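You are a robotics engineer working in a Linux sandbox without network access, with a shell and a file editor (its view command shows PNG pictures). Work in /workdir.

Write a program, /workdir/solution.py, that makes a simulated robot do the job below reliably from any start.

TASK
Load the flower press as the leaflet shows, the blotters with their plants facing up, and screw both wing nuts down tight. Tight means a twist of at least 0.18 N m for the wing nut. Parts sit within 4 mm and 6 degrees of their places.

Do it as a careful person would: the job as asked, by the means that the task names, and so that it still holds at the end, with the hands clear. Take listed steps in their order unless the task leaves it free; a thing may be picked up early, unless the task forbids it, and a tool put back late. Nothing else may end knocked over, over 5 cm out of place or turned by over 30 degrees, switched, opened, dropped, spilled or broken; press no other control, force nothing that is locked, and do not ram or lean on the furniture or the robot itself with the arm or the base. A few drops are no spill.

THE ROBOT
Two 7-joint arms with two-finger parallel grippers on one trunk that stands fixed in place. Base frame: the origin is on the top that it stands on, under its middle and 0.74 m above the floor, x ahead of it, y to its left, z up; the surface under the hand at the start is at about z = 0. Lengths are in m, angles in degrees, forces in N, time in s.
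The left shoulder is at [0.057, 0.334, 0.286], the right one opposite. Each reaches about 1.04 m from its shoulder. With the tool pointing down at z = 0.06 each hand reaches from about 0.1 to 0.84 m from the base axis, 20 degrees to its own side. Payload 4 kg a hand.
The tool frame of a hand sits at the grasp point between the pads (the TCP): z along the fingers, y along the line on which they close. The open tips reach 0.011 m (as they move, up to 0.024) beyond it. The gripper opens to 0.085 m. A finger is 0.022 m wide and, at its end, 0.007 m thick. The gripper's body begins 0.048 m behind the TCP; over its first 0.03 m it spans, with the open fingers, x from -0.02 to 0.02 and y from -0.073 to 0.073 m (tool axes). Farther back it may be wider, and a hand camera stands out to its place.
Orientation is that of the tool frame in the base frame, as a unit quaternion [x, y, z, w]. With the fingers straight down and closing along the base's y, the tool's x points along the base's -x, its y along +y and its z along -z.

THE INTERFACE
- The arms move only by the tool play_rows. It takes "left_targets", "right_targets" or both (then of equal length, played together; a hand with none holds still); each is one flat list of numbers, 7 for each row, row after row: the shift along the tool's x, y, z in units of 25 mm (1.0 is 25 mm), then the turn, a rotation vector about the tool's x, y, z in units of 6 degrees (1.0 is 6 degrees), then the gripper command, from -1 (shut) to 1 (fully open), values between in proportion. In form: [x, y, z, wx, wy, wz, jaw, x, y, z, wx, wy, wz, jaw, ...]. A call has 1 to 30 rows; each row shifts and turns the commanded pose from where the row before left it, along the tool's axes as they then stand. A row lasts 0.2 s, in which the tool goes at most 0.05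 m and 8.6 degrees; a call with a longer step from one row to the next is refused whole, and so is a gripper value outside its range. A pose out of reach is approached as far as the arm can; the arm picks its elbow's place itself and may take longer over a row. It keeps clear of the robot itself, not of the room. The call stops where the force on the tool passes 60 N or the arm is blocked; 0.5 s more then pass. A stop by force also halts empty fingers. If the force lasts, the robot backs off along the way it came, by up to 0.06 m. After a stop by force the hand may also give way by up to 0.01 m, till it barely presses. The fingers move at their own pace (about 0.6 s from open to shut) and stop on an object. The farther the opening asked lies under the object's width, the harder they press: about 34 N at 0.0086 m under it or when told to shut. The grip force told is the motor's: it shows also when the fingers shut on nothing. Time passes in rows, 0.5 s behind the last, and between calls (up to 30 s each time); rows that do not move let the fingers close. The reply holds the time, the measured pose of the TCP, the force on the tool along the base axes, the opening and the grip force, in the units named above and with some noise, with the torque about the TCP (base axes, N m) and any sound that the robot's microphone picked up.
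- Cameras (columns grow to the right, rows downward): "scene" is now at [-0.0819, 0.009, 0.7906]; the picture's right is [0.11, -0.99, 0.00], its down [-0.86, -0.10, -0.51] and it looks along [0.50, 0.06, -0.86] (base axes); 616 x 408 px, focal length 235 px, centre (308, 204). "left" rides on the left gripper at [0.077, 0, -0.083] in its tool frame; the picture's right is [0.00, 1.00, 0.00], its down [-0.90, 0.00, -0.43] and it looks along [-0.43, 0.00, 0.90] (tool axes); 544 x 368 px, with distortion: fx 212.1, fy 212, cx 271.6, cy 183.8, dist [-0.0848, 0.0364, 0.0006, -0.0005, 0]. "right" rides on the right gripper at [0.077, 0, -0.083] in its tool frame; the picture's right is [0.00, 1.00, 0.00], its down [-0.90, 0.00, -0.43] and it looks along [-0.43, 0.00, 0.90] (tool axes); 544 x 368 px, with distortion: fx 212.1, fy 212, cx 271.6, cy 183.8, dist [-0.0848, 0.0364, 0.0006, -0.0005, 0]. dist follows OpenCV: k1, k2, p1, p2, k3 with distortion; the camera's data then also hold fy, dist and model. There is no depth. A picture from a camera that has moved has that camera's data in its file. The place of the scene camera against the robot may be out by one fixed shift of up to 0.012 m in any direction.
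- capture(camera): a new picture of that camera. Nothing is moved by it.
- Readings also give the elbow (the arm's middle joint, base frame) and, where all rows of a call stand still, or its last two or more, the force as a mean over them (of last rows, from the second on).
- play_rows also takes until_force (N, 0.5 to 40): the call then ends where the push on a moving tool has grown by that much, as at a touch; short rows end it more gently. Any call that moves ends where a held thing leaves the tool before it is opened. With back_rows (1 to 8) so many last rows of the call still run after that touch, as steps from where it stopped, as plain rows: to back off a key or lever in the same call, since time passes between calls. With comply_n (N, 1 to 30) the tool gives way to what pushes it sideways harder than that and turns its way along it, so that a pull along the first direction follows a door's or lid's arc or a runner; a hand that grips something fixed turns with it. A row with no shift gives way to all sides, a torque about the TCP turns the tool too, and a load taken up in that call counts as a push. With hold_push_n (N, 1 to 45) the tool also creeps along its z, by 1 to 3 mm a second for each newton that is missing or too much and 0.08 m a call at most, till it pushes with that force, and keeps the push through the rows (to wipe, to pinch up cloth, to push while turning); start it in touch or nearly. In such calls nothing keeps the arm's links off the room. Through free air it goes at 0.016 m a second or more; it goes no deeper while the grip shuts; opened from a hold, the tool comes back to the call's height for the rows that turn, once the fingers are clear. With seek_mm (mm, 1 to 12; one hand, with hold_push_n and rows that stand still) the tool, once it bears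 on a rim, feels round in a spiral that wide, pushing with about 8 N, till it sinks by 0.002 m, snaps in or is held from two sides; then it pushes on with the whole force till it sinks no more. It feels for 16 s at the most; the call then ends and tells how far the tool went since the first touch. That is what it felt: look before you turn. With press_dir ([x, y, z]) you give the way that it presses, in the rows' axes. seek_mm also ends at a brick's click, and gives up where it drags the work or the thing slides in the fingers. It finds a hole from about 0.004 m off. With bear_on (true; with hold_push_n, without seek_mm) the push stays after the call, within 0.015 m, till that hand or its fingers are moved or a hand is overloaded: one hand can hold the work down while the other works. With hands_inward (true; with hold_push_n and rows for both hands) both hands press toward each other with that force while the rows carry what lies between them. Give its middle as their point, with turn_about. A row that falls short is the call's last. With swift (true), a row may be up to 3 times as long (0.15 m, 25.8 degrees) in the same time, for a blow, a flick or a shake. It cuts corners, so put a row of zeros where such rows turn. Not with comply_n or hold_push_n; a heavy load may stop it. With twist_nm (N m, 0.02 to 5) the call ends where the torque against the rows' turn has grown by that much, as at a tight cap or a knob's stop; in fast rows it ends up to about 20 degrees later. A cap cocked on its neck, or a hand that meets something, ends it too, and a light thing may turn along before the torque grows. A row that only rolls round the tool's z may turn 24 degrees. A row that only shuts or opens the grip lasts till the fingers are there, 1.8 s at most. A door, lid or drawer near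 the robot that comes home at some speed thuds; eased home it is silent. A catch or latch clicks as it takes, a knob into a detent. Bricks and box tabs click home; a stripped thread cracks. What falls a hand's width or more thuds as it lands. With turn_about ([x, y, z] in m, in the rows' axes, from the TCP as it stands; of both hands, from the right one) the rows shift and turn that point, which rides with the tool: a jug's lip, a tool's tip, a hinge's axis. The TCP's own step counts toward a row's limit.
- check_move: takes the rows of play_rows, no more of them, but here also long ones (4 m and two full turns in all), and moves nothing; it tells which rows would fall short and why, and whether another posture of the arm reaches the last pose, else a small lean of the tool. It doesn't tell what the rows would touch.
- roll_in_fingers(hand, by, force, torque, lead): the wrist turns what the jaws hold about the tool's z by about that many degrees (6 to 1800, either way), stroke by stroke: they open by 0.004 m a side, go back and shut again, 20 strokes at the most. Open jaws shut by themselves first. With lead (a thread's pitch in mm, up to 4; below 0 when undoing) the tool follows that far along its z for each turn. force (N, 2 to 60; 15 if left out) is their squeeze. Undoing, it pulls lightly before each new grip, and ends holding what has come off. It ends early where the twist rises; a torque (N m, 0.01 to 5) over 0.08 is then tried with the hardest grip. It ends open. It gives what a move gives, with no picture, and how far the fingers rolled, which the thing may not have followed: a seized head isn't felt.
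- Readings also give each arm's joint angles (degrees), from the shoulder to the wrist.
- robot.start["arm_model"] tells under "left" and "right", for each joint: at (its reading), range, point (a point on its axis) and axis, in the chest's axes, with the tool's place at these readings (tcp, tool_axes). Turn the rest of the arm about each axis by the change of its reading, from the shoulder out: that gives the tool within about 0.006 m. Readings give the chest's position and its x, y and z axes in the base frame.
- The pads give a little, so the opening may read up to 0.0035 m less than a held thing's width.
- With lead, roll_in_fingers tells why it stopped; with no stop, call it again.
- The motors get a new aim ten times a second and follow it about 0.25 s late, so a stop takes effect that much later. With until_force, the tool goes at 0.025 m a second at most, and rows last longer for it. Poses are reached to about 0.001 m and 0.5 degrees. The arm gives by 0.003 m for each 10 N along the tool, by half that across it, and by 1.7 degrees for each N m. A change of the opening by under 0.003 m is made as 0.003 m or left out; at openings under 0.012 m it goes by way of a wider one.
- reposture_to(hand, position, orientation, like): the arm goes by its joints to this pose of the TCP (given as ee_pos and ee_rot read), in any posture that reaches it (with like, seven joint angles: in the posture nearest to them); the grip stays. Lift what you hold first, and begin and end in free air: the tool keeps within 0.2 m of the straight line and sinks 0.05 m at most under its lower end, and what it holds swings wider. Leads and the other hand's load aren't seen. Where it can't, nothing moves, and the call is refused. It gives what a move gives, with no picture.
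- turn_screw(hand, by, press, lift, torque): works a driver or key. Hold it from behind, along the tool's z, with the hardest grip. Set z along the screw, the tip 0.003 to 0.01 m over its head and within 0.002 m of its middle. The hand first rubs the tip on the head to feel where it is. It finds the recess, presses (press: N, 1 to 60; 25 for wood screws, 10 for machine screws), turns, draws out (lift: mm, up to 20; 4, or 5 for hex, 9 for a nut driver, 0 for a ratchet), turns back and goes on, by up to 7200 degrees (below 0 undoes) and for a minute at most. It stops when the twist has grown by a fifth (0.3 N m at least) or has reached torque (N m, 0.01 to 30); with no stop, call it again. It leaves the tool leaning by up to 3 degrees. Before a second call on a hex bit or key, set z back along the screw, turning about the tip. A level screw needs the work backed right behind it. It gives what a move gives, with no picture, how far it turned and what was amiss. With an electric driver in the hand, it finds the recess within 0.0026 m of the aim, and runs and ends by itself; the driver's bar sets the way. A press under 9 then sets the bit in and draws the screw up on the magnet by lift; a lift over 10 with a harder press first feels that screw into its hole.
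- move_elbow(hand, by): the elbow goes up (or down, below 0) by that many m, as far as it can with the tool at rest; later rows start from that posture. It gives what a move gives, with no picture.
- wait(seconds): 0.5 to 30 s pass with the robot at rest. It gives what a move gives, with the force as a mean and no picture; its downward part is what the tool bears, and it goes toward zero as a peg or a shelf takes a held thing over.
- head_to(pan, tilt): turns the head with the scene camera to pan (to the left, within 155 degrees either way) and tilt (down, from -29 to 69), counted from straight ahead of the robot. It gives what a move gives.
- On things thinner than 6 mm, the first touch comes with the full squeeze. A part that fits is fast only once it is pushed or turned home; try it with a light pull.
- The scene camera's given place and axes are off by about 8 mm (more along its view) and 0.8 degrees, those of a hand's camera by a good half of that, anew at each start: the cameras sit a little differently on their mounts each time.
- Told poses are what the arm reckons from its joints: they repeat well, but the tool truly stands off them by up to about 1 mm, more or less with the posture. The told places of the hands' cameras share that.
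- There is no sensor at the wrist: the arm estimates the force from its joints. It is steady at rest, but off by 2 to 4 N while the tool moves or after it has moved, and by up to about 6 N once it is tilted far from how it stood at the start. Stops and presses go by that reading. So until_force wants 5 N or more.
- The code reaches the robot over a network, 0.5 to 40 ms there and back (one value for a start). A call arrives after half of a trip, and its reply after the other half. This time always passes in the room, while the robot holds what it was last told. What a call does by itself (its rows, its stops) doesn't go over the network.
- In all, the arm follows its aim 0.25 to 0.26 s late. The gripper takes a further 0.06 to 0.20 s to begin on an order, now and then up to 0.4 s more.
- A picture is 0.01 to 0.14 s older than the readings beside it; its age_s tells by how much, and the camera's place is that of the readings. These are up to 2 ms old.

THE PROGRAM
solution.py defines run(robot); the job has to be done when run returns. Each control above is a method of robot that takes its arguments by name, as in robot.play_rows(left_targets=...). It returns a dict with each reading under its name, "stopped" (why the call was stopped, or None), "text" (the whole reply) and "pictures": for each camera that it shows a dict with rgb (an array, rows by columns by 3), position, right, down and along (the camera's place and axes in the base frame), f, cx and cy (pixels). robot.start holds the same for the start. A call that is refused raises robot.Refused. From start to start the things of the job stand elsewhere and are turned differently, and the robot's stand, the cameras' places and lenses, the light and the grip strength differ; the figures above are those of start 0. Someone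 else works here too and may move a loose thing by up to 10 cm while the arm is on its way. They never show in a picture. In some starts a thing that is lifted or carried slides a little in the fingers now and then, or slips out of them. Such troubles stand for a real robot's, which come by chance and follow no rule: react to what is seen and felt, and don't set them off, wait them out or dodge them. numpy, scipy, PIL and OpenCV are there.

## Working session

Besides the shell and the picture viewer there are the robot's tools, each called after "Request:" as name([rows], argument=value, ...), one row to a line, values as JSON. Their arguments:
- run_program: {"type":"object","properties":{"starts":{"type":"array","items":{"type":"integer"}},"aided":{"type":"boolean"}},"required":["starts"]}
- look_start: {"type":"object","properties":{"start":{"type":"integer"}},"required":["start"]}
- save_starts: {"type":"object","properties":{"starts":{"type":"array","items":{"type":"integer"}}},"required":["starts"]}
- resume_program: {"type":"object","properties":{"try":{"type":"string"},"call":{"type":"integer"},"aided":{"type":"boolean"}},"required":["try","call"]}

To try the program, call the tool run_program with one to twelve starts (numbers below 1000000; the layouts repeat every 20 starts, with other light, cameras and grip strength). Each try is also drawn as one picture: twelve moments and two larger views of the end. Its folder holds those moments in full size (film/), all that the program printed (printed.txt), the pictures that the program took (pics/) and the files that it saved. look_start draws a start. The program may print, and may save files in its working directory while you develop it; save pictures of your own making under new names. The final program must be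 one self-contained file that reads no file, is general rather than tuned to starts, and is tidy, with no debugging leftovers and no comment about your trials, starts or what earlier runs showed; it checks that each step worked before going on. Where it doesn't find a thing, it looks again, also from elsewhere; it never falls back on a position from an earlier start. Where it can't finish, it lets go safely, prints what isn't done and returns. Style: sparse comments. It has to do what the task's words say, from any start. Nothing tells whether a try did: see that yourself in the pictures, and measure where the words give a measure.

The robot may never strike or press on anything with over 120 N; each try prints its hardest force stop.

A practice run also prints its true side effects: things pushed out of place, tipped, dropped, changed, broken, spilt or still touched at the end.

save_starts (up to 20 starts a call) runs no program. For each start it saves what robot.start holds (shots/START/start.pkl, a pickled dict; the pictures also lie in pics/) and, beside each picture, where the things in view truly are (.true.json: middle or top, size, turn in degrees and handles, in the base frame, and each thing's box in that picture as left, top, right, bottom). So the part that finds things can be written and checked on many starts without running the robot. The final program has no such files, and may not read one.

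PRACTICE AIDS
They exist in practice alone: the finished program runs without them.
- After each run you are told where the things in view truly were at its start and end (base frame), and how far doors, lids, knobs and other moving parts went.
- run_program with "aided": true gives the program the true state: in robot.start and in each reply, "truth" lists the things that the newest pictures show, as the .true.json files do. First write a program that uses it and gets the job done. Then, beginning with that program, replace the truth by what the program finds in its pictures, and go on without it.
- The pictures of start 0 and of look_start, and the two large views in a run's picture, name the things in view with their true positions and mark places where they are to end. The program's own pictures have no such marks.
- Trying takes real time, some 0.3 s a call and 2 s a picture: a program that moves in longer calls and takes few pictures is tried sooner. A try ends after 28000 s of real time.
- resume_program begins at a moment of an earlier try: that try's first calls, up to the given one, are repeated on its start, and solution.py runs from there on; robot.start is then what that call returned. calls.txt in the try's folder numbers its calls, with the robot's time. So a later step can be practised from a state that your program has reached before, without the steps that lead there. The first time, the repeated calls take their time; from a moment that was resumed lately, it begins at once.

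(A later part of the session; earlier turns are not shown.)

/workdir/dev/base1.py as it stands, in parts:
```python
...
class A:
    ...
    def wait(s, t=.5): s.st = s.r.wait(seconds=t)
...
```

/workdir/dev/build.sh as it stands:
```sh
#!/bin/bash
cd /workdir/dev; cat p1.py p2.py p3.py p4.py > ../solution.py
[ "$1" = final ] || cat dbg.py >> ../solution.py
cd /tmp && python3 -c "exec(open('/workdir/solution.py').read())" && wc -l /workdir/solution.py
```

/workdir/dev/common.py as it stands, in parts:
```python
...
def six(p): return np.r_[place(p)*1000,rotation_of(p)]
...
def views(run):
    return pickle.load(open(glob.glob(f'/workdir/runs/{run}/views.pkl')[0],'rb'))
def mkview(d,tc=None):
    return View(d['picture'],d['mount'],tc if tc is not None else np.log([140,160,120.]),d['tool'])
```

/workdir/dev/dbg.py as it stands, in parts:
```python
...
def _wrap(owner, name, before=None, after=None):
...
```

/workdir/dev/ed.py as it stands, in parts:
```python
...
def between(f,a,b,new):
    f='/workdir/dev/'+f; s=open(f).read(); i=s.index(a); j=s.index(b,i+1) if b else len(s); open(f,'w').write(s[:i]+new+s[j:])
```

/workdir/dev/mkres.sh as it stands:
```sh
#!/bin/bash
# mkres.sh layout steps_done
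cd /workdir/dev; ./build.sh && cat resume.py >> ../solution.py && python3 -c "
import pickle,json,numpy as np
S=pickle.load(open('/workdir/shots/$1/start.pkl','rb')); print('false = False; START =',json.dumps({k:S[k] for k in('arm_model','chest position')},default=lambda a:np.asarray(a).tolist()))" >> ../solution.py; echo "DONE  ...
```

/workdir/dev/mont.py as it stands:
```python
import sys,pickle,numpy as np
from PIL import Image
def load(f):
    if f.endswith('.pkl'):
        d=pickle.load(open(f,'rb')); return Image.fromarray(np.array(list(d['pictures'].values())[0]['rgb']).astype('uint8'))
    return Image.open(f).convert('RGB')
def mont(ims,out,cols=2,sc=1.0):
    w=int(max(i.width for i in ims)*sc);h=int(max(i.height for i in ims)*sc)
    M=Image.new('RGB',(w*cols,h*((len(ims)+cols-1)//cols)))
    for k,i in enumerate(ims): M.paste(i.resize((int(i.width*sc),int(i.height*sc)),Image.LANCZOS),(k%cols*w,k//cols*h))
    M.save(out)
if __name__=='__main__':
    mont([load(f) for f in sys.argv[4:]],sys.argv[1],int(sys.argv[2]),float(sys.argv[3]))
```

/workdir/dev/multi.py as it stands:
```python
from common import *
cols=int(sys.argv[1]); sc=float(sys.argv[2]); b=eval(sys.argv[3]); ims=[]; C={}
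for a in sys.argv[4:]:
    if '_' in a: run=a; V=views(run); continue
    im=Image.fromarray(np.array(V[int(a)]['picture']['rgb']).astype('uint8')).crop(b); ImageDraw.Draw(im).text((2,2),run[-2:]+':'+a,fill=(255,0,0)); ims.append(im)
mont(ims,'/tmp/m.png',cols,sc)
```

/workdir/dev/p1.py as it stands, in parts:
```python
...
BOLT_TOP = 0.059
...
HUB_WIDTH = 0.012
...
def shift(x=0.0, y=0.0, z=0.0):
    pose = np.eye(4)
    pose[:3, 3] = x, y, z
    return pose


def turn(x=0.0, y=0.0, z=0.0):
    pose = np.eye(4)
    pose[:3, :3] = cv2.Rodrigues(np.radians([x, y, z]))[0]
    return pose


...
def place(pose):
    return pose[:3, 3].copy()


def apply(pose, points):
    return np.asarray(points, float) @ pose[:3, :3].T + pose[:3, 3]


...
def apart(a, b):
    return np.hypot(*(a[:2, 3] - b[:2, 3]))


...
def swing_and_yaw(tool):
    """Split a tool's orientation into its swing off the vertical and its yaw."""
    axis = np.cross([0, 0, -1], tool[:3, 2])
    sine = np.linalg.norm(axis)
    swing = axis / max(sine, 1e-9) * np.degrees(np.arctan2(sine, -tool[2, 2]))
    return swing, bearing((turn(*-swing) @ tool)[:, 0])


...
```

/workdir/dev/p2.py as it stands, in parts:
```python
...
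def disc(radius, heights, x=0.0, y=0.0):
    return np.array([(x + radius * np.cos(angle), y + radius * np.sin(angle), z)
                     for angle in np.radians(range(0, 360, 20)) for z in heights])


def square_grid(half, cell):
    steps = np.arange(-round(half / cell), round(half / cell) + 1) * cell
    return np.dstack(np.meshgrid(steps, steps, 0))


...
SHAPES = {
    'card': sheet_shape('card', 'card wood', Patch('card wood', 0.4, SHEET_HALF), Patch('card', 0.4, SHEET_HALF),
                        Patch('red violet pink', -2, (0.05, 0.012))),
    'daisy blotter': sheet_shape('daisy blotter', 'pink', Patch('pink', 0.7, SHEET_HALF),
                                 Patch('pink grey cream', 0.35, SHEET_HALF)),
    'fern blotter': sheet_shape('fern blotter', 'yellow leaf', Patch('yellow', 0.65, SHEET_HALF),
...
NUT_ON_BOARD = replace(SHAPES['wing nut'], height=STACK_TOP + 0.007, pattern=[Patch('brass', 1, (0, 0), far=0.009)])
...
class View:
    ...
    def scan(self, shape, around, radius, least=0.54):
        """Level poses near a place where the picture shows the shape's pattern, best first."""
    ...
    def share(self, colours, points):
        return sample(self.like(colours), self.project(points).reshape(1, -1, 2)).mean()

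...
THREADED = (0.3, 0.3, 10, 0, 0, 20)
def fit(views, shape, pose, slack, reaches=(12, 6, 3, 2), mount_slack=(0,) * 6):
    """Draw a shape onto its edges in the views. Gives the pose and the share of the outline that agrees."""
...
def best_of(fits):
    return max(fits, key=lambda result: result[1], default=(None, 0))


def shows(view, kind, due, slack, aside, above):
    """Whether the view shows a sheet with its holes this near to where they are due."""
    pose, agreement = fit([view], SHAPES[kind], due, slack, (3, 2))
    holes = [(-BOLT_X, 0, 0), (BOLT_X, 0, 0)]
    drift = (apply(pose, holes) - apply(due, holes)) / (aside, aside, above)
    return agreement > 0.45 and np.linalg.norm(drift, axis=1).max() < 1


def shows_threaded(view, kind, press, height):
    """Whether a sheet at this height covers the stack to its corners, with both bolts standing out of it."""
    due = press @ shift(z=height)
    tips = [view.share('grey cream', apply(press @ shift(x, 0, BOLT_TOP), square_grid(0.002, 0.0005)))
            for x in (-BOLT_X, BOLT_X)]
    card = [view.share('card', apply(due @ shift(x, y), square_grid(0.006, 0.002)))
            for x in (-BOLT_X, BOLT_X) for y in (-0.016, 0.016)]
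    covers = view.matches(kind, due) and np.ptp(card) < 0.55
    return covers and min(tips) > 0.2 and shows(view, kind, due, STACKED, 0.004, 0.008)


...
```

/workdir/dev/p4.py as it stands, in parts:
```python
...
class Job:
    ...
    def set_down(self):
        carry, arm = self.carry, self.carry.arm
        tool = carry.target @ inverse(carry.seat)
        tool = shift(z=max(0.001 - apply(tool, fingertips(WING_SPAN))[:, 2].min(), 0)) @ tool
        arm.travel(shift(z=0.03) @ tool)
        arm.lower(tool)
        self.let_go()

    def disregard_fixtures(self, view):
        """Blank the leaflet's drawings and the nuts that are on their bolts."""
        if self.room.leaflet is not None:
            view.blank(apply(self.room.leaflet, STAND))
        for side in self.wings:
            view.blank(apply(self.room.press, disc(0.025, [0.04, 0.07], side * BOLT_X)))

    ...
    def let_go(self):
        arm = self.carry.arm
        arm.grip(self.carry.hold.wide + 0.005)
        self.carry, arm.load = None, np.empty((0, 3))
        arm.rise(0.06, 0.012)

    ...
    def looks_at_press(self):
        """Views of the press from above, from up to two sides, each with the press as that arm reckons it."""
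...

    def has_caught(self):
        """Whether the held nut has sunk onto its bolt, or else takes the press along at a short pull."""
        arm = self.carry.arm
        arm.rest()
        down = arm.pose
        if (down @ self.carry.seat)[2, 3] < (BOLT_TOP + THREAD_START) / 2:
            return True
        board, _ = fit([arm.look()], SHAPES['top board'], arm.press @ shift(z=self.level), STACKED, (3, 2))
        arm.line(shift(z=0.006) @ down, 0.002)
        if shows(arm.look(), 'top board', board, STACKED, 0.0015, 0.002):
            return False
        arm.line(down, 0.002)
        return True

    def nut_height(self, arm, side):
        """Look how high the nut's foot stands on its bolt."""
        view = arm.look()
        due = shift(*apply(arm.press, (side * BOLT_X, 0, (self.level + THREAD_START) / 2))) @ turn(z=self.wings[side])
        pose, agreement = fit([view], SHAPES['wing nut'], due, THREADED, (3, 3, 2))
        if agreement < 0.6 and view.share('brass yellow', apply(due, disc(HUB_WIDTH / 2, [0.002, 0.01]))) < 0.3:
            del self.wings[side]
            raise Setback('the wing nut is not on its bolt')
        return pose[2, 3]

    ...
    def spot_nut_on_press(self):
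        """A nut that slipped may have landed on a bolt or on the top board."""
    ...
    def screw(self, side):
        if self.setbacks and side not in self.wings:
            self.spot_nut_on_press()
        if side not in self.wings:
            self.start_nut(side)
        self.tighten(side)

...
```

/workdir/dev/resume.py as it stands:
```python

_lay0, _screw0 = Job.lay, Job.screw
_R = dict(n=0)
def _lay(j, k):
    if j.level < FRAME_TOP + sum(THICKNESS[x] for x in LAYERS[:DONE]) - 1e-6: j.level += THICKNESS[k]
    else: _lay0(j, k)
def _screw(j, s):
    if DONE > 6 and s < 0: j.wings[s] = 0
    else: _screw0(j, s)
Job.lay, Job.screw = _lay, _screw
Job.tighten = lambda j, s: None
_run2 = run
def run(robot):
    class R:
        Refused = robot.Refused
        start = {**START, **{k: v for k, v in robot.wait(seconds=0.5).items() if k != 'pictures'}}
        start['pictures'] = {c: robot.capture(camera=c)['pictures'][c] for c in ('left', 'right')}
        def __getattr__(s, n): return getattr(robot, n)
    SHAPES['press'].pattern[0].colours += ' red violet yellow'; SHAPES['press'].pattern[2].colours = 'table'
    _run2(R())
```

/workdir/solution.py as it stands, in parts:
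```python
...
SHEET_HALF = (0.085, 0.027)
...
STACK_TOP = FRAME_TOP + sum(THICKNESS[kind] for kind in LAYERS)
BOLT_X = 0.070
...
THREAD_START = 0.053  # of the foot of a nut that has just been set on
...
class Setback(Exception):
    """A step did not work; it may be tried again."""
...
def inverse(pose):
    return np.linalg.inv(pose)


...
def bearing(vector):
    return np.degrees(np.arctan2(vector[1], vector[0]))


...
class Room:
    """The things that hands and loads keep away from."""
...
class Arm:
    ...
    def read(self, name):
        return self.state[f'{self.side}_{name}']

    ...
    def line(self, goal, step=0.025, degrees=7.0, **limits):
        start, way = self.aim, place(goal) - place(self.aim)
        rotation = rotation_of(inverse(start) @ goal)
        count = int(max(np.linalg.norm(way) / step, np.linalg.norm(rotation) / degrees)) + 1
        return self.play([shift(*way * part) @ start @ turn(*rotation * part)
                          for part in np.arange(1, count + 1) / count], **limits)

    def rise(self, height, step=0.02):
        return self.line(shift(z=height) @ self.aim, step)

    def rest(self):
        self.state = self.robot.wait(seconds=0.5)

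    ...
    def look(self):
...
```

View /tmp/m.png

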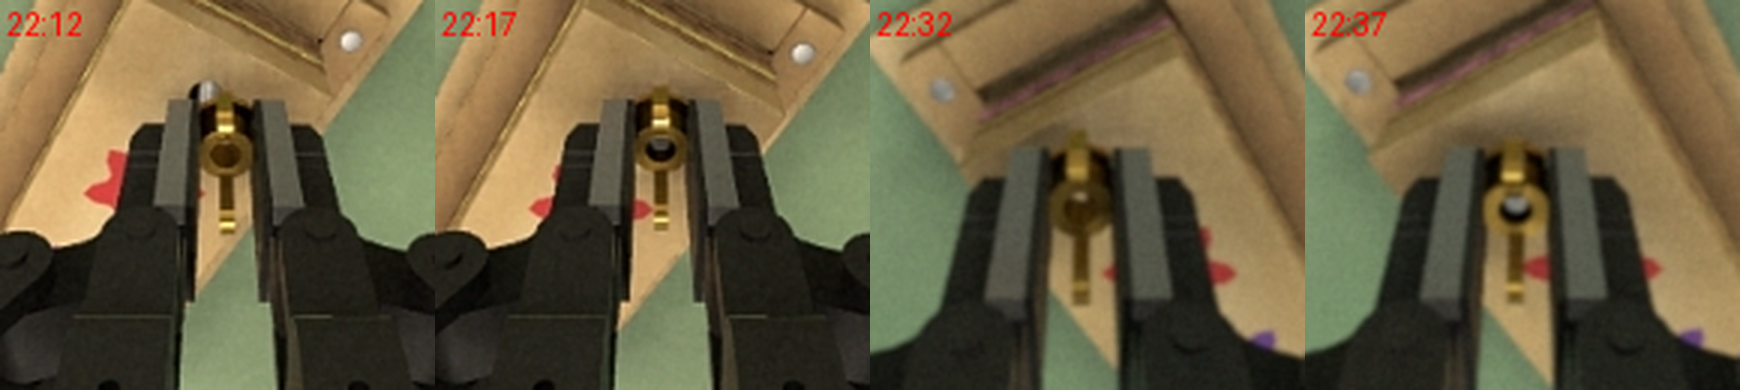

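```bash
cd /workdir/dev && cat > t_foot.py <<'E'
from common import *
V=views(sys.argv[1])
for i in map(int,sys.argv[2:]):
    d=V[i]; v=mkview(d)
    t=min([t for t in d['truth'] if t['name']=='wing nut'],key=lambda t:np.linalg.norm(np.array(t['centre'])-place(v.tool)))
    due=v.tool@shift(z=0.0273)@turn(x=180)
    span=[(x,0,0.014) for x in np.linspace(-0.0165,0.0165,34)]
    out=[v.share('brass yellow',apply(shift(z=dz/1000)@due,span)) for dz in range(-8,9,1)]
    tip=v.share('grey cream',apply(shift(*place(due)[:2],BOLT_TOP),square_grid(0.002,0.0005)))
    print(i,t['foot_top_z'][0],'reck %.1f'%(due[2,3]*1000),np.argmax(out)-8,(np.array(out)*100).astype(int),'tip %.2f'%tip)
E
python3 t_foot.py 046_start1022 12 13 17 18 19 21 25 32 33 37 38
```

```text
12 0.059 reck 57.9 1 [55 56 57 59 61 62 64 66 67 68 67 65 63 62 59 57 57] tip 0.00
13 0.064 reck 63.6 1 [55 55 57 58 59 62 64 65 66 67 67 65 63 61 59 56 56] tip 0.00
17 0.053 reck 52.7 -2 [52 54 55 57 59 61 61 60 60 58 56 54 52 50 50 49 46] tip 0.34
18 0.057 reck 58.0 -1 [55 56 58 59 60 62 63 63 63 61 59 57 55 53 50 50 48] tip 0.02
19 0.06 reck 59.7 -1 [55 57 58 60 62 63 64 66 65 65 64 62 59 58 56 53 52] tip 0.00
21 0.06 reck 59.8 -1 [54 56 57 58 60 62 63 65 64 64 62 61 58 57 55 53 52] tip 0.00
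25 0.06 reck 59.6 1 [51 53 54 56 57 60 60 62 61 62 61 60 57 56 54 52 50] tip 0.00
32 0.056 reck 58.3 -2 [69 71 72 74 75 76 76 75 75 75 74 72 69 66 64 62 59] tip 0.00
33 0.062 reck 63.9 -2 [74 76 77 79 80 80 80 80 80 79 77 75 72 69 66 64 61] tip 0.00
37 0.052 reck 53.1 -1 [58 60 63 65 67 69 69 69 69 68 65 64 62 60 57 55 55] tip 0.41
38 0.059 reck 58.8 0 [61 63 65 68 71 72 73 73 73 73 71 68 66 65 62 60 57] tip 0.00
```

```bash
cd /workdir/dev && cat ed.py && python3 - <<'E'
import re
s=open('p4.py').read()
a=s.index('    def has_caught(self):'); b=s.index('    def nut_height(self')
s=s[:a]+'''    def has_caught(self):
        """Whether the held nut has sunk, or else has slid in the fingers and shows the bolt in its bore."""
        arm = self.carry.arm
        arm.rest()
        nut = arm.pose @ self.carry.seat
        return nut[2, 3] < (BOLT_TOP + THREAD_START) / 2 or shows_bolt_tip(arm.look(), nut)

'''+s[b:]
s=s.replace('''                self.let_go()
                return
        raise Setback('the wing nut does not go onto the bolt')''','''                self.let_go()
                return
            arm.rise(0.006, 0.006)
        raise Setback('the wing nut does not go onto the bolt')''')
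open('p4.py','w').write(s)
s=open('p2.py').read()
s=s.replace('''def shows_threaded(view, kind, press, height):''','''def shows_bolt_tip(view, spot):
    return view.share('grey cream', square_grid(0.002, 0.0005) + (*place(spot)[:2], BOLT_TOP)) > 0.2


def shows_threaded(view, kind, press, height):''')
s=s.replace('''    tips = [view.share('grey cream', apply(press @ shift(x, 0, BOLT_TOP), square_grid(0.002, 0.0005)))
            for x in (-BOLT_X, BOLT_X)]
''','''    tips = all(shows_bolt_tip(view, press @ shift(x)) for x in (-BOLT_X, BOLT_X))
''')
s=s.replace("return covers and min(tips) > 0.2 and shows(","return covers and tips and shows(")
open('p2.py','w').write(s)
E
cat > slide.py <<'E'

# first try at each nut: a miss; afterwards: a nut that truly sits 4.5 mm lower in the fingers than reckoned
_f0 = Job.fetch; _h0 = nut_holds; _C = dict(on=False)
def nut_holds():
    for h in _h0():
        if _C['on']: h.tool = shift(z=0.0045) @ h.tool
        yield h
def _fetch(j, k, t):
    _C['on'] = j.setbacks > 0
    c = _f0(j, k, t)
    if j.setbacks == 0: c.target = c.target @ shift(*apply(turn(z=np.random.uniform(0, 360)), (0.004, 0, 0))); _L('CHAOS miss')
    else: c.seat = c.seat @ shift(z=0.0045); _L('CHAOS slide')
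    return c
Job.fetch = _fetch
_wrap(None, 'shows_bolt_tip', after=lambda r, *a: _L('  tip', r, _S['share']))
E
./mkres.sh 2 6 && cat slide.py >> ../solution.py
```

```text
def sub(f,a,b,n=1):
    f='/workdir/dev/'+f; s=open(f).read(); assert s.count(a)>=1,('missing',a[:70]); assert n==0 or s.count(a)==n,('count',s.count(a),a[:70]); open(f,'w').write(s.replace(a,b))
def between(f,a,b,new):
    f='/workdir/dev/'+f; s=open(f).read(); i=s.index(a); j=s.index(b,i+1) if b else len(s); open(f,'w').write(s[:i]+new+s[j:])
1428 /workdir/solution.py
```

Request:
resume_program(try="043_start1022", call=369, aided=true)

```text
start 1022: the program ran to its end; ended at 1634 s after 822 calls; force stops 0; side effects: none; picture: runs/048_start1022/film.png
truly, at the start (base frame, m): corrugated card middle [0.229, 0.233, 0.016], turned -88.0 degrees; daisy blotter middle [0.272, -0.227, 0.016], turned -80.0 degrees; corrugated card middle [0.361, -0.212, 0.016], turned -80.0 degrees; fern blotter middle [0.319, 0.236, 0.016], turned -88.0 degrees; corrugated card middle [0.183, -0.242, 0.016], turned -80.0 degrees; press top board middle [0.39, 0.333, 0.015], turned -59.0 degrees; wing nut middle [0.087, 0.135, 0.009], turned 83.0 degrees; wing nut middle [0.178, -0.12, 0.009], turned 97.0 degrees; flower press leaflet middle [0.602, 0.01, 0.133], turned -91.0 degrees; sheet rest middle [0.319, 0.236, 0.007], turned -88.0 degrees; round mold tube middle [0.4, -0.47, 0.038], turned -90.0 degrees; six-sided mold tube middle [0.295, -0.43, 0.038], turned -98.0 degrees; sheet rest middle [0.272, -0.227, 0.007], turned -80.0 degrees; press bottom board middle [0.33, 0.01, 0.032], turned -90.0 degrees; square mold tube middle [0.305, -0.515, 0.038], turned -78.0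 degrees
truly, at the end (base frame, m): corrugated card middle [0.331, 0.009, 0.026], turned -90.0 degrees; daisy blotter middle [0.33, 0.01, 0.022], turned -90.0 degrees; corrugated card middle [0.33, 0.009, 0.019], turned -90.0 degrees; fern blotter middle [0.331, 0.01, 0.029], turned -90.0 degrees; corrugated card middle [0.331, 0.01, 0.033], turned -90.0 degrees; press top board middle [0.331, 0.01, 0.041], turned -90.0 degrees; wing nut middle [0.33, 0.079, 0.062], turned 60.0 degrees; wing nut middle [0.33, -0.061, 0.062], turned -89.0 degrees; ark mast middle [0.1, 0.625, 0.068], turned -90.0 degrees; mast stand middle [0.1, 0.625, 0.011], turned -90.0 degrees; purple peg doll middle [-0.03, 0.655, 0.027], turned 180.0 degrees; blue peg doll middle [-0.03, 0.735, 0.027], turned 180.0 degrees; wooden giraffe middle [0.04, 0.867, 0.042], turned -88.0 degrees; wick bar middle [0.225, -0.725, 0.007], turned -87.0 degrees; wooden sheep middle [-0.035, 0.889, 0.02], turned -97.0 degrees; ark leaflet middle [0.394, 0.8, 0.133], turned -90.0 degrees
Setback: the wing nut does not go onto the bolt
Setback: the wing nut does not go onto the bolt
Setback: the wing nut slipped out of the fingers
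Setback: no wing nut is to be seen within reach
Setback: no wing nut is to be seen within reach
Setback: no wing nut is to be seen within reach
Setback: no wing nut is to be seen within reach
Not done: screw down the second wing nut
t 1634.1 calls 819 pics 103
```

```bash
cd /workdir/dev && ./L 048_start1022 'CHAOS|has_caught|nut_release|tip |STEP|SETBACK|BACK|grasp|spot_nuts|left the|thud' 200 | grep -v choose | head -50
```

```text
 0.0 STEP call 0
 554.2 STEP card call 64
 554.2 STEP daisy blotter call 64
 554.2 STEP card call 64
 554.2 STEP fern blotter call 64
 554.2 STEP card call 64
 554.2 STEP top board call 64
 554.2 STEP -1 call 64
 608.2 grasp wing nut True q 0.70 [-0.9 0.12 0. 0. 0. -1.62]
 608.2 CHAOS miss
 625.9 tip False 0.002648245
 625.9 has_caught False [([0.331, 0.011, 0.04], 0)]
 626.9 SETBACK in screw the wing nut does not go onto the bolt
 626.9 BACK OFF
 633.5 nut_release (177.7 -119.7 1.5 yaw 95.9 tilt 0.0) due (328.1 -56.9 53.0 yaw 119.6 tilt 0.0) [0.7, -0.3, 2.6]
 644.1 spot_nuts {} (177.7 -119.7 0.0 yaw 95.9 tilt 0.0) [([0.087, 0.135, 0.009], 83.0, 0), ([0.178, -0.12, 0.009], 97.0, 0)]
 671.7 grasp wing nut False q 0.82 [-0.58 -0.33 0. 0. 0. 1.27]
 689.4 grasp wing nut False q 0.77 [ 0.07 -0.2 0. 0. 0. 0.61]
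 736.4 grasp wing nut False q 0.79 [0.8 0.08 0. 0. 0. 1.42]
 777.6 grasp wing nut False q 0.74 [-1.47 -0.42 0. 0. 0. 0.43]
 797.0 grasp wing nut False q 0.81 [-0.07 0.15 0. 0. 0. -0.43]
 814.2 grasp wing nut False q 0.84 [ 0.09 0.18 0. 0. 0. -1.05]
 859.0 grasp wing nut True q 0.90 [ 0.14 -0.35 0. 0. 0. 0.33]
 859.0 CHAOS slide
 880.2 tip True 0.7533736
 880.2 has_caught True [([0.331, 0.011, 0.04], 0)]
 880.2 nut_release (331.2 -60.1 56.2 yaw -90.4 tilt 0.4) due (330.3 -60.3 53.0 yaw -90.0 tilt 0.0) [-2.1, -1.2, 11.7]
 884.2 STEP 1 call 314
 914.2 grasp wing nut True q 0.88 [ 0.15 -0.19 0. 0. 0. -0.74]
 914.2 CHAOS miss
 932.4 tip False 1.84087e-40
 932.4 has_caught False [([0.331, 0.011, 0.04], 0)]
 933.4 SETBACK in screw the wing nut does not go onto the bolt
 933.4 BACK OFF
 940.6 nut_release (86.5 134.9 1.0 yaw 83.8 tilt 0.2) due (328.2 83.0 53.0 yaw 60.0 tilt 0.0) [-0.1, -1.1, -2.4]
 951.4 spot_nuts {-1: np.float64(-90.01987892610487)} (86.5 134.9 0.0 yaw 83.8 tilt 0.0) [([0.087, 0.134, 0.009], 82.0, 0), ([0.33, -0.06, 0.062], -89.0, 0)]
 966.9 grasp wing nut False q 0.78 [-0.25 0.32 0. 0. 0. -0.3 ]
 989.1 grasp wing nut False q 0.79 [0.4 0.08 0. 0. 0. 0.28]
1005.9 grasp wing nut False q 0.88 [ 0.06 -0.07 0. 0. 0. -0.45]
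1025.7 grasp wing nut False q 0.74 [ 0.16 0.11 0. 0. 0. -0.28]
1045.7 grasp wing nut False q 0.81 [ 0.02 -0.02 0. 0. 0. -0.85]
1060.1 grasp wing nut True q 0.92 [ 0.01 -0.06 0. 0. 0. -1.02]
1060.1 CHAOS slide
1074.5 SETBACK in screw the wing nut slipped out of the fingers
1074.5 BACK OFF
1075.5 nut_release (330.6 80.0 63.1 yaw 59.8 tilt 0.2) due (330.4 79.7 53.0 yaw 60.0 tilt 0.0) [-0.4, -0.2, -0.9]
1082.5 spot_nuts {-1: np.float64(-90.01987892610487)} (330.6 80.0 0.0 yaw 59.8 tilt 0.0) [([0.33, 0.079, 0.062], 60.0, 0), ([0.33, -0.061, 0.062], -89.0, 0)]
1206.8 SETBACK in screw no wing nut is to be seen within reach
1206.8 BACK OFF
1213.2 spot_nuts {-1: np.float64(-90.01987892610487)} (330.6 80.0 0.0 yaw 59.8 tilt 0.0) [([0.33, 0.079, 0.062], 60.0, 0), ([0.33, -0.061, 0.062], -89.0, 0)]
```

```bash
cd /workdir/dev && ./S 048_start1022 1050 1110 230 | cut -c1-230 | head -40; ./S 048_start1022 660 672
```

```text
1050.0 look 45 right (86.6 135.3 76.6 yaw 85.1 lean 0.2) gap 0.0851 call 478 
1050.0 locate wing nut (87.2 135.2 0.0 yaw 85.8 tilt 0.0) q 0.89 TRUE wing nut [0.087, 0.135, 0.009] yaw 85.0 tilt 0 z [0.0, 0.018]
1050.0 choose right for (87.2 135.2 0.0 yaw 85.8 tilt 0.0) grasp (87.2 135.2 31.8 yaw 85.8 lean 0.0) roll -1 give roll 3 cost 0.0 Hold
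1054.8 look 46 right (87.1 135.2 56.8 yaw 85.8 lean 0.2) gap 0.0236 call 485 
1056.7 lower True (87.1 135.0 30.9 yaw 85.8 lean 0.2) miss [-0.19 -0.08 0.9 -0.16 0.01 0.04] F [-1.9, -2.2, -1.7]
1058.4 grip 0.0000 0.0124 34.2
1060.1 grasp wing nut True q 0.92 [ 0.01 -0.06 0. 0. 0. -1.02]
1060.1 CHAOS slide
1074.5 SETBACK in screw the wing nut slipped out of the fingers
1074.5 BACK OFF
1075.5 nut_release (330.6 80.0 63.1 yaw 59.8 tilt 0.2) due (330.4 79.7 53.0 yaw 60.0 tilt 0.0) [-0.4, -0.2, -0.9]
1077.4 grip 0.0290 0.0288 0.0
1082.5 look 47 right (330.0 8.6 129.4 yaw 89.9 lean 0.3) gap 0.0851 call 509 
1082.5 spot_nuts {-1: np.float64(-90.01987892610487)} (330.6 80.0 0.0 yaw 59.8 tilt 0.0) [([0.33, 0.079, 0.062], 60.0, 0), ([0.33, -0.061, 0.062], -89.0, 0)]
1096.1 choose left for (330.6 80.0 0.0 yaw 59.8 tilt 0.0) grasp (330.6 80.0 31.8 yaw -120.2 lean 0.0) roll -78 give roll 12 cost 0.0 Hold
1107.2 look 48 left (330.6 80.6 76.2 yaw -119.9 lean 0.2) gap 0.0851 call 522 
1107.2 locate wing nut None q 0.00 
 665.8 look 16 left (177.3 -119.9 56.5 yaw -83.8 lean 0.1) gap 0.0239 call 160 
 667.7 lower True (177.3 -119.4 31.0 yaw -83.8 lean 0.1) miss [-0.32 0.14 0.8 -0.09 0.08 -0.27] F [-0.5, 1.0, 2.8]
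 669.6 grip 0.0000 0.0029 29.7
 671.7 grip 0.0240 0.0239 0.1
 671.7 grasp wing nut False q 0.82 [-0.58 -0.33 0. 0. 0. 1.27]
```

```bash
cd /workdir/dev && cat > t_spot.py <<'E'
from common import *
V=views('048_start1022')
press=shift(0.330,0.0095)@turn(z=90)
for i,d in enumerate(V):
    if i<47 or d['tool'] is None or apart(d['tool'],press)>0.01 or d['tool'][2,3]>0.14: continue
    v=mkview(d)
    print(i,[ (th,len(v.scan(NUT_ON_BOARD,press,0.082,th))) for th in (0.2,0.25,0.3,0.35,0.4,0.5)], v.allowance)
    for side in (-1,1):
        due=press@shift(side*BOLT_X,0,THREAD_START)
        p,q=best_of(fit([v], SHAPES['wing nut'], due @ turn(z=yaw), THREADED, (6, 4, 2)) for yaw in range(0, 180, 30))
        print('  ',side,six(p),q,v.share('brass yellow', apply(due, disc(HUB_WIDTH / 2, [0.002, 0.01]))),v.share('brass', apply(due, disc(HUB_WIDTH / 2, [0.002, 0.01]))))
E
python3 t_spot.py; python3 multi.py 2 1.6 '(0,0,544,368)' 048_start1022 47 48
```

```text
47 [(0.2, 4), (0.25, 2), (0.3, 2), (0.35, 1), (0.4, 1), (0.5, 1)] 0.0
   -1 [330.04 -60.5   52.23   0.     0.    90.73] 0.7058823529411764 0.5736412 0.49624002
   1 [ 329.85   79.91   55.35   -0.     -0.   -119.96] 0.9672131147540985 0.56132615 0.39007065
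61 [(0.2, 4), (0.25, 2), (0.3, 2), (0.35, 1), (0.4, 1), (0.5, 1)] 0.0
   -1 [329.98 -60.49  52.37   0.     0.    90.79] 0.7058823529411764 0.6186016 0.5387093
   1 [329.98  79.76  55.89   0.     0.    60.08] 0.9836065573770494 0.5192601 0.38873833
75 [(0.2, 4), (0.25, 3), (0.3, 2), (0.35, 1), (0.4, 1), (0.5, 1)] 0.0
   -1 [330.19 -60.5   52.72  -0.    -0.   -92.  ] 0.7567567567567566 0.6490208 0.5383465
   1 [330.08  79.71  56.39   0.     0.    60.05] 0.9672131147540985 0.49294302 0.390972
89 [(0.2, 4), (0.25, 2), (0.3, 2), (0.35, 1), (0.4, 1), (0.5, 1)] 0.0
   -1 [329.94 -60.49  52.34   0.     0.    91.47] 0.7058823529411764 0.6522653 0.54123235
   1 [329.86  79.71  56.29   0.     0.    59.92] 0.9508196721311477 0.5493327 0.37191832
```

View /tmp/m.png

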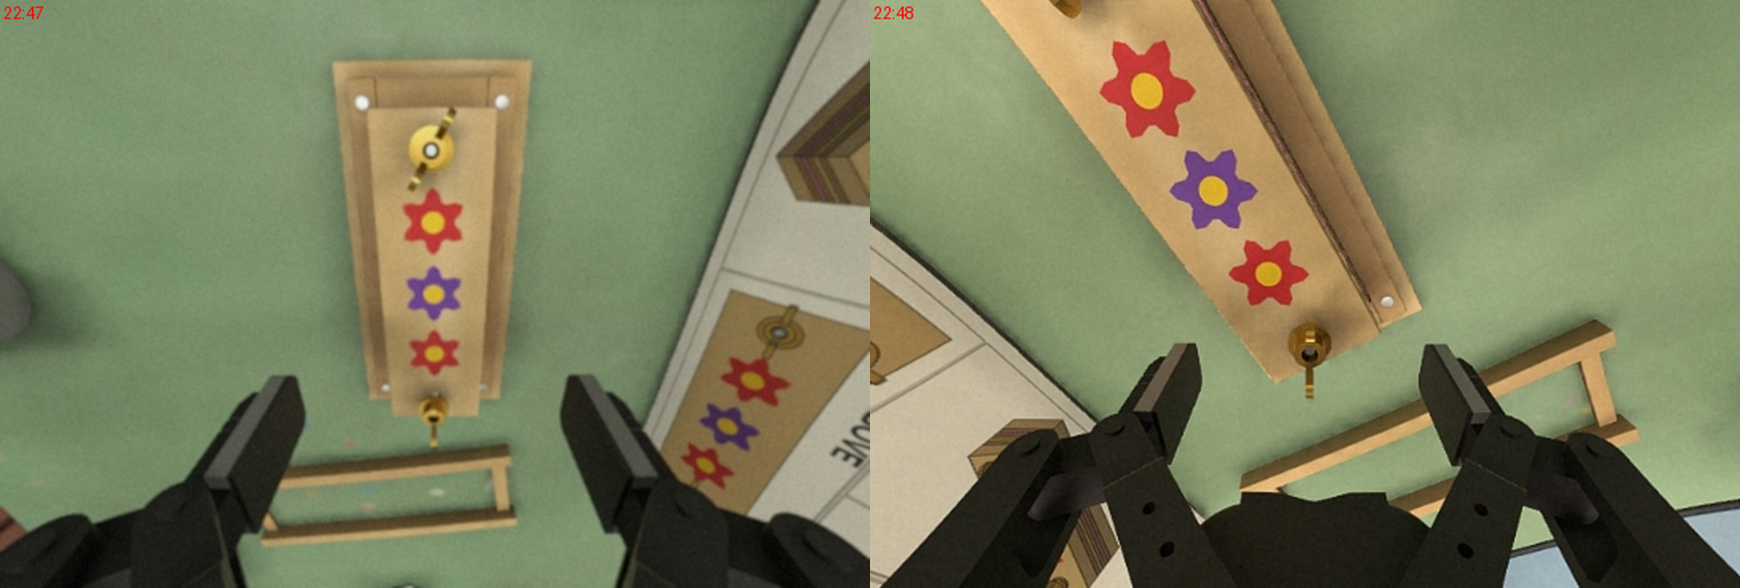

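```bash
cd /workdir/dev && cat > t_spot.py <<'E'
from common import *
from multiprocessing import Pool
def one(f):
    out=[]
    try: V=pickle.load(open(f,'rb'))
    except Exception: return out
    for i,d in enumerate(V):
        if d['tool'] is None or not d.get('truth'): continue
        T=d['truth']; B=[t for t in T if t['name']=='press top board' and abs(t['centre'][2]-0.0405)<0.0012 and t['tilt']==0]
        if not B: continue
        press=shift(*B[0]['centre'][:2])@turn(z=B[0]['yaw'])
        if apart(d['tool'],press)>0.006 or abs(d['tool'][2,3]-0.13)>0.005: continue
        press=shift(*place(d['tool'])[:2]*0.5+0.5*place(press)[:2])@turn(z=swing_and_yaw(d['tool'])[1])
        v=mkview(d)
        for side in (-1,1):
            due=press@shift(side*BOLT_X,0,THREAD_START)
            dist=min([np.hypot(*(np.array(t['centre'])-place(due))[:2]) for t in T if t['name']=='wing nut']+[1])
            p,q=best_of(fit([v], SHAPES['wing nut'], due @ turn(z=yaw), THREADED, (6, 4, 2)) for yaw in range(0, 180, 30))
            pts=apply(due, disc(HUB_WIDTH / 2, [0.002, 0.01]))
            out.append((f.split('/')[-2],i,side,dist,q,v.share('brass yellow',pts),v.share('brass',pts)))
    return out
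R=sum(Pool(6).map(one,sorted(glob.glob('/workdir/runs/0[234]*/views.pkl'))),[])
neg=[r for r in R if r[3]>0.03]; print(len(neg),'neg max',np.max([r[4:] for r in neg],0),np.percentile([r[4:] for r in neg],95,axis=0))
for r in sorted(neg,key=lambda r:-r[5])[:4]+sorted(neg,key=lambda r:-r[4])[:4]+[r for r in R if r[3]<=0.03]: print(*r[:3],np.array(r[3:])*(1000,1,1,1))
E
nproc; OMP_NUM_THREADS=1 python3 t_spot.py
```

```text
2
81 neg max [0.36 0.33 0.  ] [0.28 0.16 0.  ]
030_start109 52 1 [97.98  0.04  0.33  0.  ]
043_start1031 44 1 [129.66   0.15   0.25   0.  ]
030_start170 43 1 [159.04   0.12   0.22   0.  ]
030_start101 56 1 [89.89  0.1   0.16  0.  ]
046_start1022 14 1 [163.82   0.36   0.01   0.  ]
043_start1038 45 -1 [176.34   0.3    0.01   0.  ]
031_start127 117 1 [90.89  0.29  0.01  0.  ]
031_start120 85 -1 [213.9    0.29   0.07   0.  ]
033_start19 12 -1 [29.36  0.18  0.    0.  ]
033_start19 18 -1 [8.19 0.57 0.65 0.6 ]
033_start19 22 -1 [15.98  0.44  0.14  0.14]
033_start19 48 -1 [15.64  0.37  0.16  0.16]
033_start19 65 -1 [15.91  0.35  0.19  0.18]
034_start19 12 -1 [1.35 0.61 0.46 0.34]
034_start19 19 -1 [1.15 0.84 0.64 0.64]
034_start19 57 -1 [1.25 0.61 0.68 0.68]
048_start1022 34 -1 [1.03 0.73 0.65 0.55]
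048_start1022 47 -1 [0.49 0.7  0.57 0.5 ]
048_start1022 47 1 [0.66 0.93 0.55 0.37]
048_start1022 61 -1 [0.51 0.75 0.62 0.54]
048_start1022 61 1 [0.89 0.95 0.53 0.38]
048_start1022 75 -1 [1.45 0.68 0.65 0.54]
048_start1022 75 1 [2.07 0.37 0.49 0.37]
048_start1022 89 -1 [0.89 0.7  0.61 0.52]
048_start1022 89 1 [1.27 0.58 0.53 0.35]
```

```bash
cd /workdir/dev && python3 - <<'E'
from ed import *
between('p4.py','    def spot_nut_on_press(self):','    def screw(self, side):','''    def spot_nut_on_press(self):
        """A nut that slipped may have landed on a bolt or on the top board."""
        for view, press in self.looks_at_press():
            self.disregard_fixtures(view)
            spots = view.scan(NUT_ON_BOARD, press, SHEET_HALF[0] - 0.003, 0.35)
            for side in {-1, 1} - set(self.wings):
                due = press @ shift(side * BOLT_X, 0, THREAD_START)
                pose, agreement = best_of(fit([view], SHAPES['wing nut'], due @ turn(z=yaw), THREADED, (6, 4, 2))
                                          for yaw in range(0, 180, 30))
                if agreement > (0.45 if spots and apart(spots[0], due) < 0.007 else 0.65):
                    self.wings[side] = bearing(pose[:, 0])
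                    return
            if spots and abs((inverse(press) @ spots[0])[1, 3]) < SHEET_HALF[1]:
                self.astray = shift(z=STACK_TOP) @ spots[0]
                return

''')
E
sed -i 's/0\.0045/0.0038/g' slide.py; ./mkres.sh 15 6 && cat slide.py >> ../solution.py
```

```text
1429 /workdir/solution.py
```

Request:
resume_program(try="043_start1035", call=345, aided=true)

```text
start 1035: the program ran to its end; ended at 2715 s after 2142 calls; force stops 0; side effects: none; picture: runs/049_start1035/film.png
truly, at the start (base frame, m): corrugated card middle [0.264, 0.697, 0.016], turned -101.0 degrees; daisy blotter middle [0.205, 0.168, 0.016], turned -92.0 degrees; corrugated card middle [0.295, 0.164, 0.016], turned -92.0 degrees; fern blotter middle [0.352, 0.68, 0.016], turned -101.0 degrees; corrugated card middle [0.115, 0.171, 0.016], turned -92.0 degrees; press top board middle [0.441, 0.662, 0.02], turned -101.0 degrees; wing nut middle [0.377, 0.439, 0.009], turned -83.0 degrees; wing nut middle [0.407, 0.374, 0.009], turned -100.0 degrees; round mold tube middle [0.35, -0.07, 0.038], turned -90.0 degrees; six-sided mold tube middle [0.245, -0.03, 0.038], turned -98.0 degrees; square mold tube middle [0.255, -0.115, 0.038], turned -78.0 degrees; sheet rest middle [0.352, 0.68, 0.007], turned -101.0 degrees; sheet rest middle [0.205, 0.168, 0.007], turned -92.0 degrees; flower press leaflet middle [0.54, 0.34, 0.133], turned -88.0 degrees; press bottom board middle [0.28, 0.41, 0.032], turned -90.0 degrees; candle mold leaflet middle [0.544, -0.305, 0.133], turned -90.0 degrees
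truly, at the end (base frame, m): corrugated card middle [0.28, 0.411, 0.037], turned -90.0 degrees; corrugated card middle [0.28, 0.408, 0.023], turned 90.0 degrees; corrugated card middle [0.28, 0.411, 0.03], turned 90.0 degrees; press top board middle [0.281, 0.411, 0.045], turned -90.0 degrees; wing nut middle [0.281, 0.481, 0.062], turned -31.0 degrees; wing nut middle [0.28, 0.341, 0.07], turned 179.0 degrees; sheet rest middle [0.352, 0.68, 0.007], turned -101.0 degrees; ark mast middle [0.05, 1.025, 0.068], turned -90.0 degrees; wick pin middle [0.35, -0.495, 0.052], turned -90.0 degrees
Setback: the wing nut does not go onto the bolt
Setback: the wing nut does not go onto the bolt
The press is loaded and both wing nuts are tight.
t 2714.8 calls 2139 pics 228
```

```bash
cd /workdir/dev && ./L 049_start1035 'CHAOS|has_caught|nut_release|tip |SETBACK|BACK|grasp|spot_nuts|left the|thud' 160 | grep -v choose | head -50
```

```text
 481.0 grasp wing nut True q 0.89 [ 0.08 -0.12 0. 0. 0. -2.58]
 481.0 CHAOS miss
 499.2 tip False 4.137533e-14
 499.2 has_caught False [([0.28, 0.41, 0.04], 0)]
 500.3 SETBACK in screw the wing nut does not go onto the bolt
 500.3 BACK OFF
 508.7 nut_release (378.0 439.8 1.9 yaw 99.5 tilt 0.2) due (284.3 340.4 53.0 yaw 0.1 tilt 0.0) [-0.1, 1.7, 2.1]
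 526.0 spot_nuts {} (378.0 439.8 0.0 yaw 99.5 tilt 0.0) [([0.379, 0.437, 0.009], -86.0, 0), ([0.407, 0.374, 0.009], -100.0, 0)]
 563.0 grasp wing nut False q 0.90 [ 0.12 -0.2 0. 0. 0. 0.17]
 577.5 grasp wing nut False q 0.81 [-0.14 0.19 0. 0. 0. -0.4 ]
 600.1 grasp wing nut False q 0.82 [ 1.33 -0.12 0. 0. 0. -2.4 ]
 617.5 grasp wing nut False q 0.86 [-0.3 -0.27 0. 0. 0. -1.71]
 647.8 grasp wing nut False q 0.80 [-0.06 0.02 0. 0. 0. -1.46]
 662.6 grasp wing nut False q 0.88 [ 0.25 0.03 0. 0. 0. -0.25]
 686.9 grasp wing nut False q 0.80 [ 1.31 0.5 0. 0. 0. -3.01]
 712.4 grasp wing nut False q 0.81 [-1.42 -0.03 0. 0. 0. -2. ]
 747.7 grasp wing nut False q 0.91 [-0.01 0.14 0. 0. 0. -0.42]
 762.8 grasp wing nut False q 0.86 [ 0.22 -0.05 0. 0. 0. -0.62]
 781.0 grasp wing nut False q 0.84 [-0.09 -0.03 0. 0. 0. 0.01]
 796.0 grasp wing nut False q 0.87 [ 0.68 -0.14 0. 0. 0. -0.25]
 811.3 grasp wing nut False q 0.91 [ 0.34 0.36 0. 0. 0. -0.62]
 828.9 grasp wing nut False q 0.89 [ 0.37 -0.03 0. 0. 0. -0.04]
 851.7 grasp wing nut False q 0.76 [-1.11 -0.68 0. 0. 0. -0.53]
 879.9 grasp wing nut False q 0.91 [0. 0.4 0. 0. 0. 2.71]
 950.4 grasp wing nut False q 0.82 [-0.08 0.41 0. 0. 0. -1.56]
 965.4 grasp wing nut False q 0.70 [-0.78 -0.14 0. 0. 0. 1.17]
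 983.9 grasp wing nut False q 0.83 [ 0.09 0.09 0. 0. 0. -0.39]
1012.5 grasp wing nut False q 0.82 [ 0.5 -0.59 0. 0. 0. 1.83]
1030.0 grasp wing nut False q 0.85 [ 0.17 -0.37 0. 0. 0. 0.52]
1054.3 grasp wing nut False q 0.84 [-0.89 0.07 0. 0. 0. 3.16]
1101.5 grasp wing nut False q 0.95 [-0.12 -0.14 0. 0. 0. -0.16]
1116.8 grasp wing nut False q 0.95 [ 0.02 -0.2 0. 0. 0. 1.44]
1132.6 grasp wing nut False q 0.93 [-0.14 -0.02 0. 0. 0. -1.11]
1156.4 grasp wing nut False q 0.93 [-0.26 0.14 0. 0. 0. -0.85]
1185.0 grasp wing nut False q 0.70 [ 0.01 -0.61 0. 0. 0. -0.62]
1202.2 grasp wing nut False q 0.79 [ 0.64 -0.21 0. 0. 0. -1.29]
1224.8 grasp wing nut False q 0.82 [0.35 0.29 0. 0. 0. 2.2 ]
1273.6 grasp wing nut False q 0.80 [ 0.73 -0.57 0. 0. 0. 2.34]
1304.5 grasp wing nut False q 0.87 [-0.13 0.01 0. 0. 0. 1.93]
1328.5 grasp wing nut False q 0.75 [-0.17 0.31 0. 0. 0. 2.35]
1351.4 grasp wing nut False q 0.91 [-0.27 -0.75 0. 0. 0. -0.4 ]
1377.7 grasp wing nut False q 0.77 [0.37 0.43 0. 0. 0. 2.63]
1396.9 grasp wing nut False q 0.81 [-0.53 0.09 0. 0. 0. -1.16]
1417.7 grasp wing nut False q 0.87 [-0.65 0.05 0. 0. 0. 0.55]
1451.9 grasp wing nut False q 0.91 [-0.16 -0.05 0. 0. 0. 0.85]
1480.7 grasp wing nut False q 0.88 [ 0.44 -0.22 0. 0. 0. -1.26]
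1499.0 grasp wing nut False q 0.85 [0. 0.05 0. 0. 0. 0.06]
1517.1 grasp wing nut False q 0.87 [ 0.27 -0.53 0. 0. 0. -2.3 ]
1540.6 grasp wing nut False q 0.74 [ 0.47 0.32 0. 0. 0. -2.62]
1555.8 grasp wing nut False q 0.81 [ 0.26 -0.13 0. 0. 0. -1.49]
```

```bash
cd /workdir/dev && ./L 049_start1035 'CHAOS|has_caught|nut_release|tip |SETBACK|BACK|grasp wing nut True|spot_nuts|left the|thud|STEP -?1' 160 | grep -v choose | tail -n +9
```

```text
 526.0 spot_nuts {} (378.0 439.8 0.0 yaw 99.5 tilt 0.0) [([0.379, 0.437, 0.009], -86.0, 0), ([0.407, 0.374, 0.009], -100.0, 0)]
2083.2 SETBACK in grasp the wing nut slipped out of the fingers
2083.2 SETBACK in take the wing nut slipped out of the fingers
2083.2 BACK OFF
2084.2 nut_release (417.6 366.7 30.0 yaw 101.6 tilt 0.0) due (280.3 340.2 53.0 yaw -179.9 tilt 0.0) [1.0, 0.2, -1.2]
2180.0 grasp wing nut True q 0.84 [-1.04 -0.05 0. 0. 0. 0.5 ]
2180.0 CHAOS slide
2195.3 tip False 0.0
2195.3 has_caught False [([0.281, 0.41, 0.04], 0)]
2209.6 has_caught True [([0.282, 0.408, 0.046], 3)]
2209.6 nut_release (281.9 340.0 51.5 yaw 0.1 tilt 0.4) due (280.3 340.2 53.0 yaw 0.1 tilt 0.0) [-3.4, 2.1, 15.1]
2213.5 STEP 1 call 1692
2240.0 grasp wing nut True q 0.69 [ 0.62 -0.01 0. 0. 0. 0.01]
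2240.0 CHAOS miss
2251.0 tip False 1.514e-41
2251.0 has_caught False [([0.281, 0.409, 0.045], 3)]
2252.0 SETBACK in screw the wing nut does not go onto the bolt
2252.0 BACK OFF
2259.8 nut_release (399.3 444.5 0.5 yaw 106.8 tilt 0.1) due (276.1 479.3 53.0 yaw 30.1 tilt 0.0) [2.1, 0.8, 0.0]
2277.6 spot_nuts {-1: np.float64(0.13427741312614283)} (399.3 444.5 0.0 yaw 106.8 tilt 0.0) [([0.4, 0.445, 0.009], -72.0, 0), ([0.281, 0.339, 0.07], 180.0, 3)]
2684.6 grasp wing nut True q 0.77 [0.36 0.17 0. 0. 0. 0.61]
2684.6 CHAOS slide
2699.8 call 2130 play_rows stopped in row 4 (left hand): the held thing left the tool; the commanded pose is now the measured one | left joints allow a turn abo
2701.8 tip True 0.9890369
2701.8 has_caught True [([0.281, 0.411, 0.045], 3)]
2701.8 nut_release (279.2 479.3 59.5 yaw 150.0 tilt 0.1) due (280.0 480.2 53.0 yaw 150.1 tilt 0.0) [0.6, 2.6, 0.5]
```

```bash
cd /workdir/dev && ./build.sh final && python3 -c "
import pickle,json,numpy as np
S=pickle.load(open('/workdir/shots/2/start.pkl','rb')); print('false = False; START =',json.dumps({k:S[k] for k in('arm_model','chest position')},default=lambda a:np.asarray(a).tolist()))" >> ../solution.py && cat >> ../solution.py <<'E'

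def run(robot):
    class R:
        Refused = robot.Refused
        start = {**START, **{k: v for k, v in robot.wait(seconds=0.5).items() if k != 'pictures'}}
        start['pictures'] = {c: robot.capture(camera=c)['pictures'][c] for c in ('left', 'right')}
        def __getattr__(s, n): return getattr(robot, n)
    arm = Arm(R(), 'left', Room()); arm.opening = 0
    def tell(w):
        arm.rest(); T = robot.capture(camera='left')['truth']
        n = min([t for t in T if t['name'] == 'wing nut'], key=lambda t: np.linalg.norm(np.array(t['centre']) - place(arm.pose)))
        b = [t for t in T if t['name'] == 'press top board'][0]
        print(w, 'z %.1f' % (arm.pose[2, 3] * 1000), arm.read('wrist_force')[2], arm.read('moment')[2], arm.gap, 'nut', n['foot_top_z'], n['yaw'], 'board', b['centre'][2], b['tilt'])
        return n['foot_top_z'][0]
    foot = tell('start')
    home = shift(z=0.052 - foot) @ arm.aim
    for back in (0, 15, 45, 100):
        arm.line(home, 0.002); tell('down')
        arm.line(home @ turn(z=-back)); 
        arm.rise(0.0045, 0.002); tell(f'back {back}')
        arm.line(shift(z=0.0045) @ home); 
E
sed -n 543,546p ../runs/043_start1022/calls.txt | cut -c1-150
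```

```text
1364 /workdir/solution.py
543 819.3 s play_rows
544 820.3 s wait
545 821.7 s play_rows
546 822.7 s play_rows
```

Request:
resume_program(try="043_start1022", call=544, aided=true)

```text
start 1022: the program ran to its end; ended at 855 s after 37 calls; force stops 0; side effects: fp nut1 is still touched; picture: runs/050_start1022/film.png
truly, at the start (base frame, m): corrugated card middle [0.229, 0.233, 0.016], turned -88.0 degrees; daisy blotter middle [0.272, -0.227, 0.016], turned -80.0 degrees; corrugated card middle [0.361, -0.212, 0.016], turned -80.0 degrees; fern blotter middle [0.319, 0.236, 0.016], turned -88.0 degrees; corrugated card middle [0.183, -0.242, 0.016], turned -80.0 degrees; press top board middle [0.39, 0.333, 0.015], turned -59.0 degrees; wing nut middle [0.087, 0.135, 0.009], turned 83.0 degrees; wing nut middle [0.178, -0.12, 0.009], turned 97.0 degrees; flower press leaflet middle [0.602, 0.01, 0.133], turned -91.0 degrees; sheet rest middle [0.319, 0.236, 0.007], turned -88.0 degrees; round mold tube middle [0.4, -0.47, 0.038], turned -90.0 degrees; six-sided mold tube middle [0.295, -0.43, 0.038], turned -98.0 degrees; sheet rest middle [0.272, -0.227, 0.007], turned -80.0 degrees; press bottom board middle [0.33, 0.01, 0.032], turned -90.0 degrees; square mold tube middle [0.305, -0.515, 0.038], turned -78.0 degrees
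truly, at the end (base frame, m): corrugated card middle [0.328, 0.009, 0.032], turned -90.0 degrees; daisy blotter middle [0.328, 0.01, 0.028], turned -90.0 degrees; corrugated card middle [0.329, 0.009, 0.025], turned -90.0 degrees; fern blotter middle [0.327, 0.009, 0.035], turned -89.0 degrees; corrugated card middle [0.327, 0.01, 0.039], turned -90.0 degrees; press top board middle [0.325, 0.01, 0.046], turned -90.0 degrees; wing nut middle [0.321, -0.06, 0.06], turned -61.0 degrees; wing nut middle [0.318, 0.08, 0.066], turned 89.0 degrees; press bottom board middle [0.325, 0.01, 0.038], turned -89.0 degrees; sheet rest middle [0.319, 0.237, 0.007], turned -88.0 degrees; flower press leaflet middle [0.602, 0.01, 0.133], turned -91.0 degrees; sheet rest middle [0.272, -0.227, 0.007], turned -80.0 degrees; wick bar middle [0.225, -0.725, 0.007], turned -87.0 degrees; square mold tube middle [0.305, -0.515, 0.038], turned -78.0 degrees; six-sided mold tube middle [0.295, -0.43, 0.038], turned -98.0 degrees
start z 90.0 2.7 0.02 0.0124 nut [0.063, 0.081] 151.0 board 0.041 0
down z 79.6 2.9 0.02 0.0124 nut [0.053, 0.071] 151.0 board 0.041 0
back 0 z 83.7 0.4 -0.15 0.0124 nut [0.056, 0.075] 151.0 board 0.041 0
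down z 79.6 3.5 -0.04 0.0124 nut [0.053, 0.071] 151.0 board 0.041 0
back 15 z 84.0 -0.1 -0.14 0.0124 nut [0.057, 0.075] 166.0 board 0.041 0
down z 79.6 1.8 0.1 0.0124 nut [0.053, 0.071] 152.0 board 0.041 0
back 45 z 83.8 1.2 0.02 0.0115 nut [0.057, 0.075] 176.0 board 0.041 0
down z 79.7 2.8 -0.03 0.0115 nut [0.053, 0.071] 131.0 board 0.041 0
back 100 z 83.9 6.2 -0.2 0.0 nut [0.048, 0.066] -61.0 board 0.044 3
```

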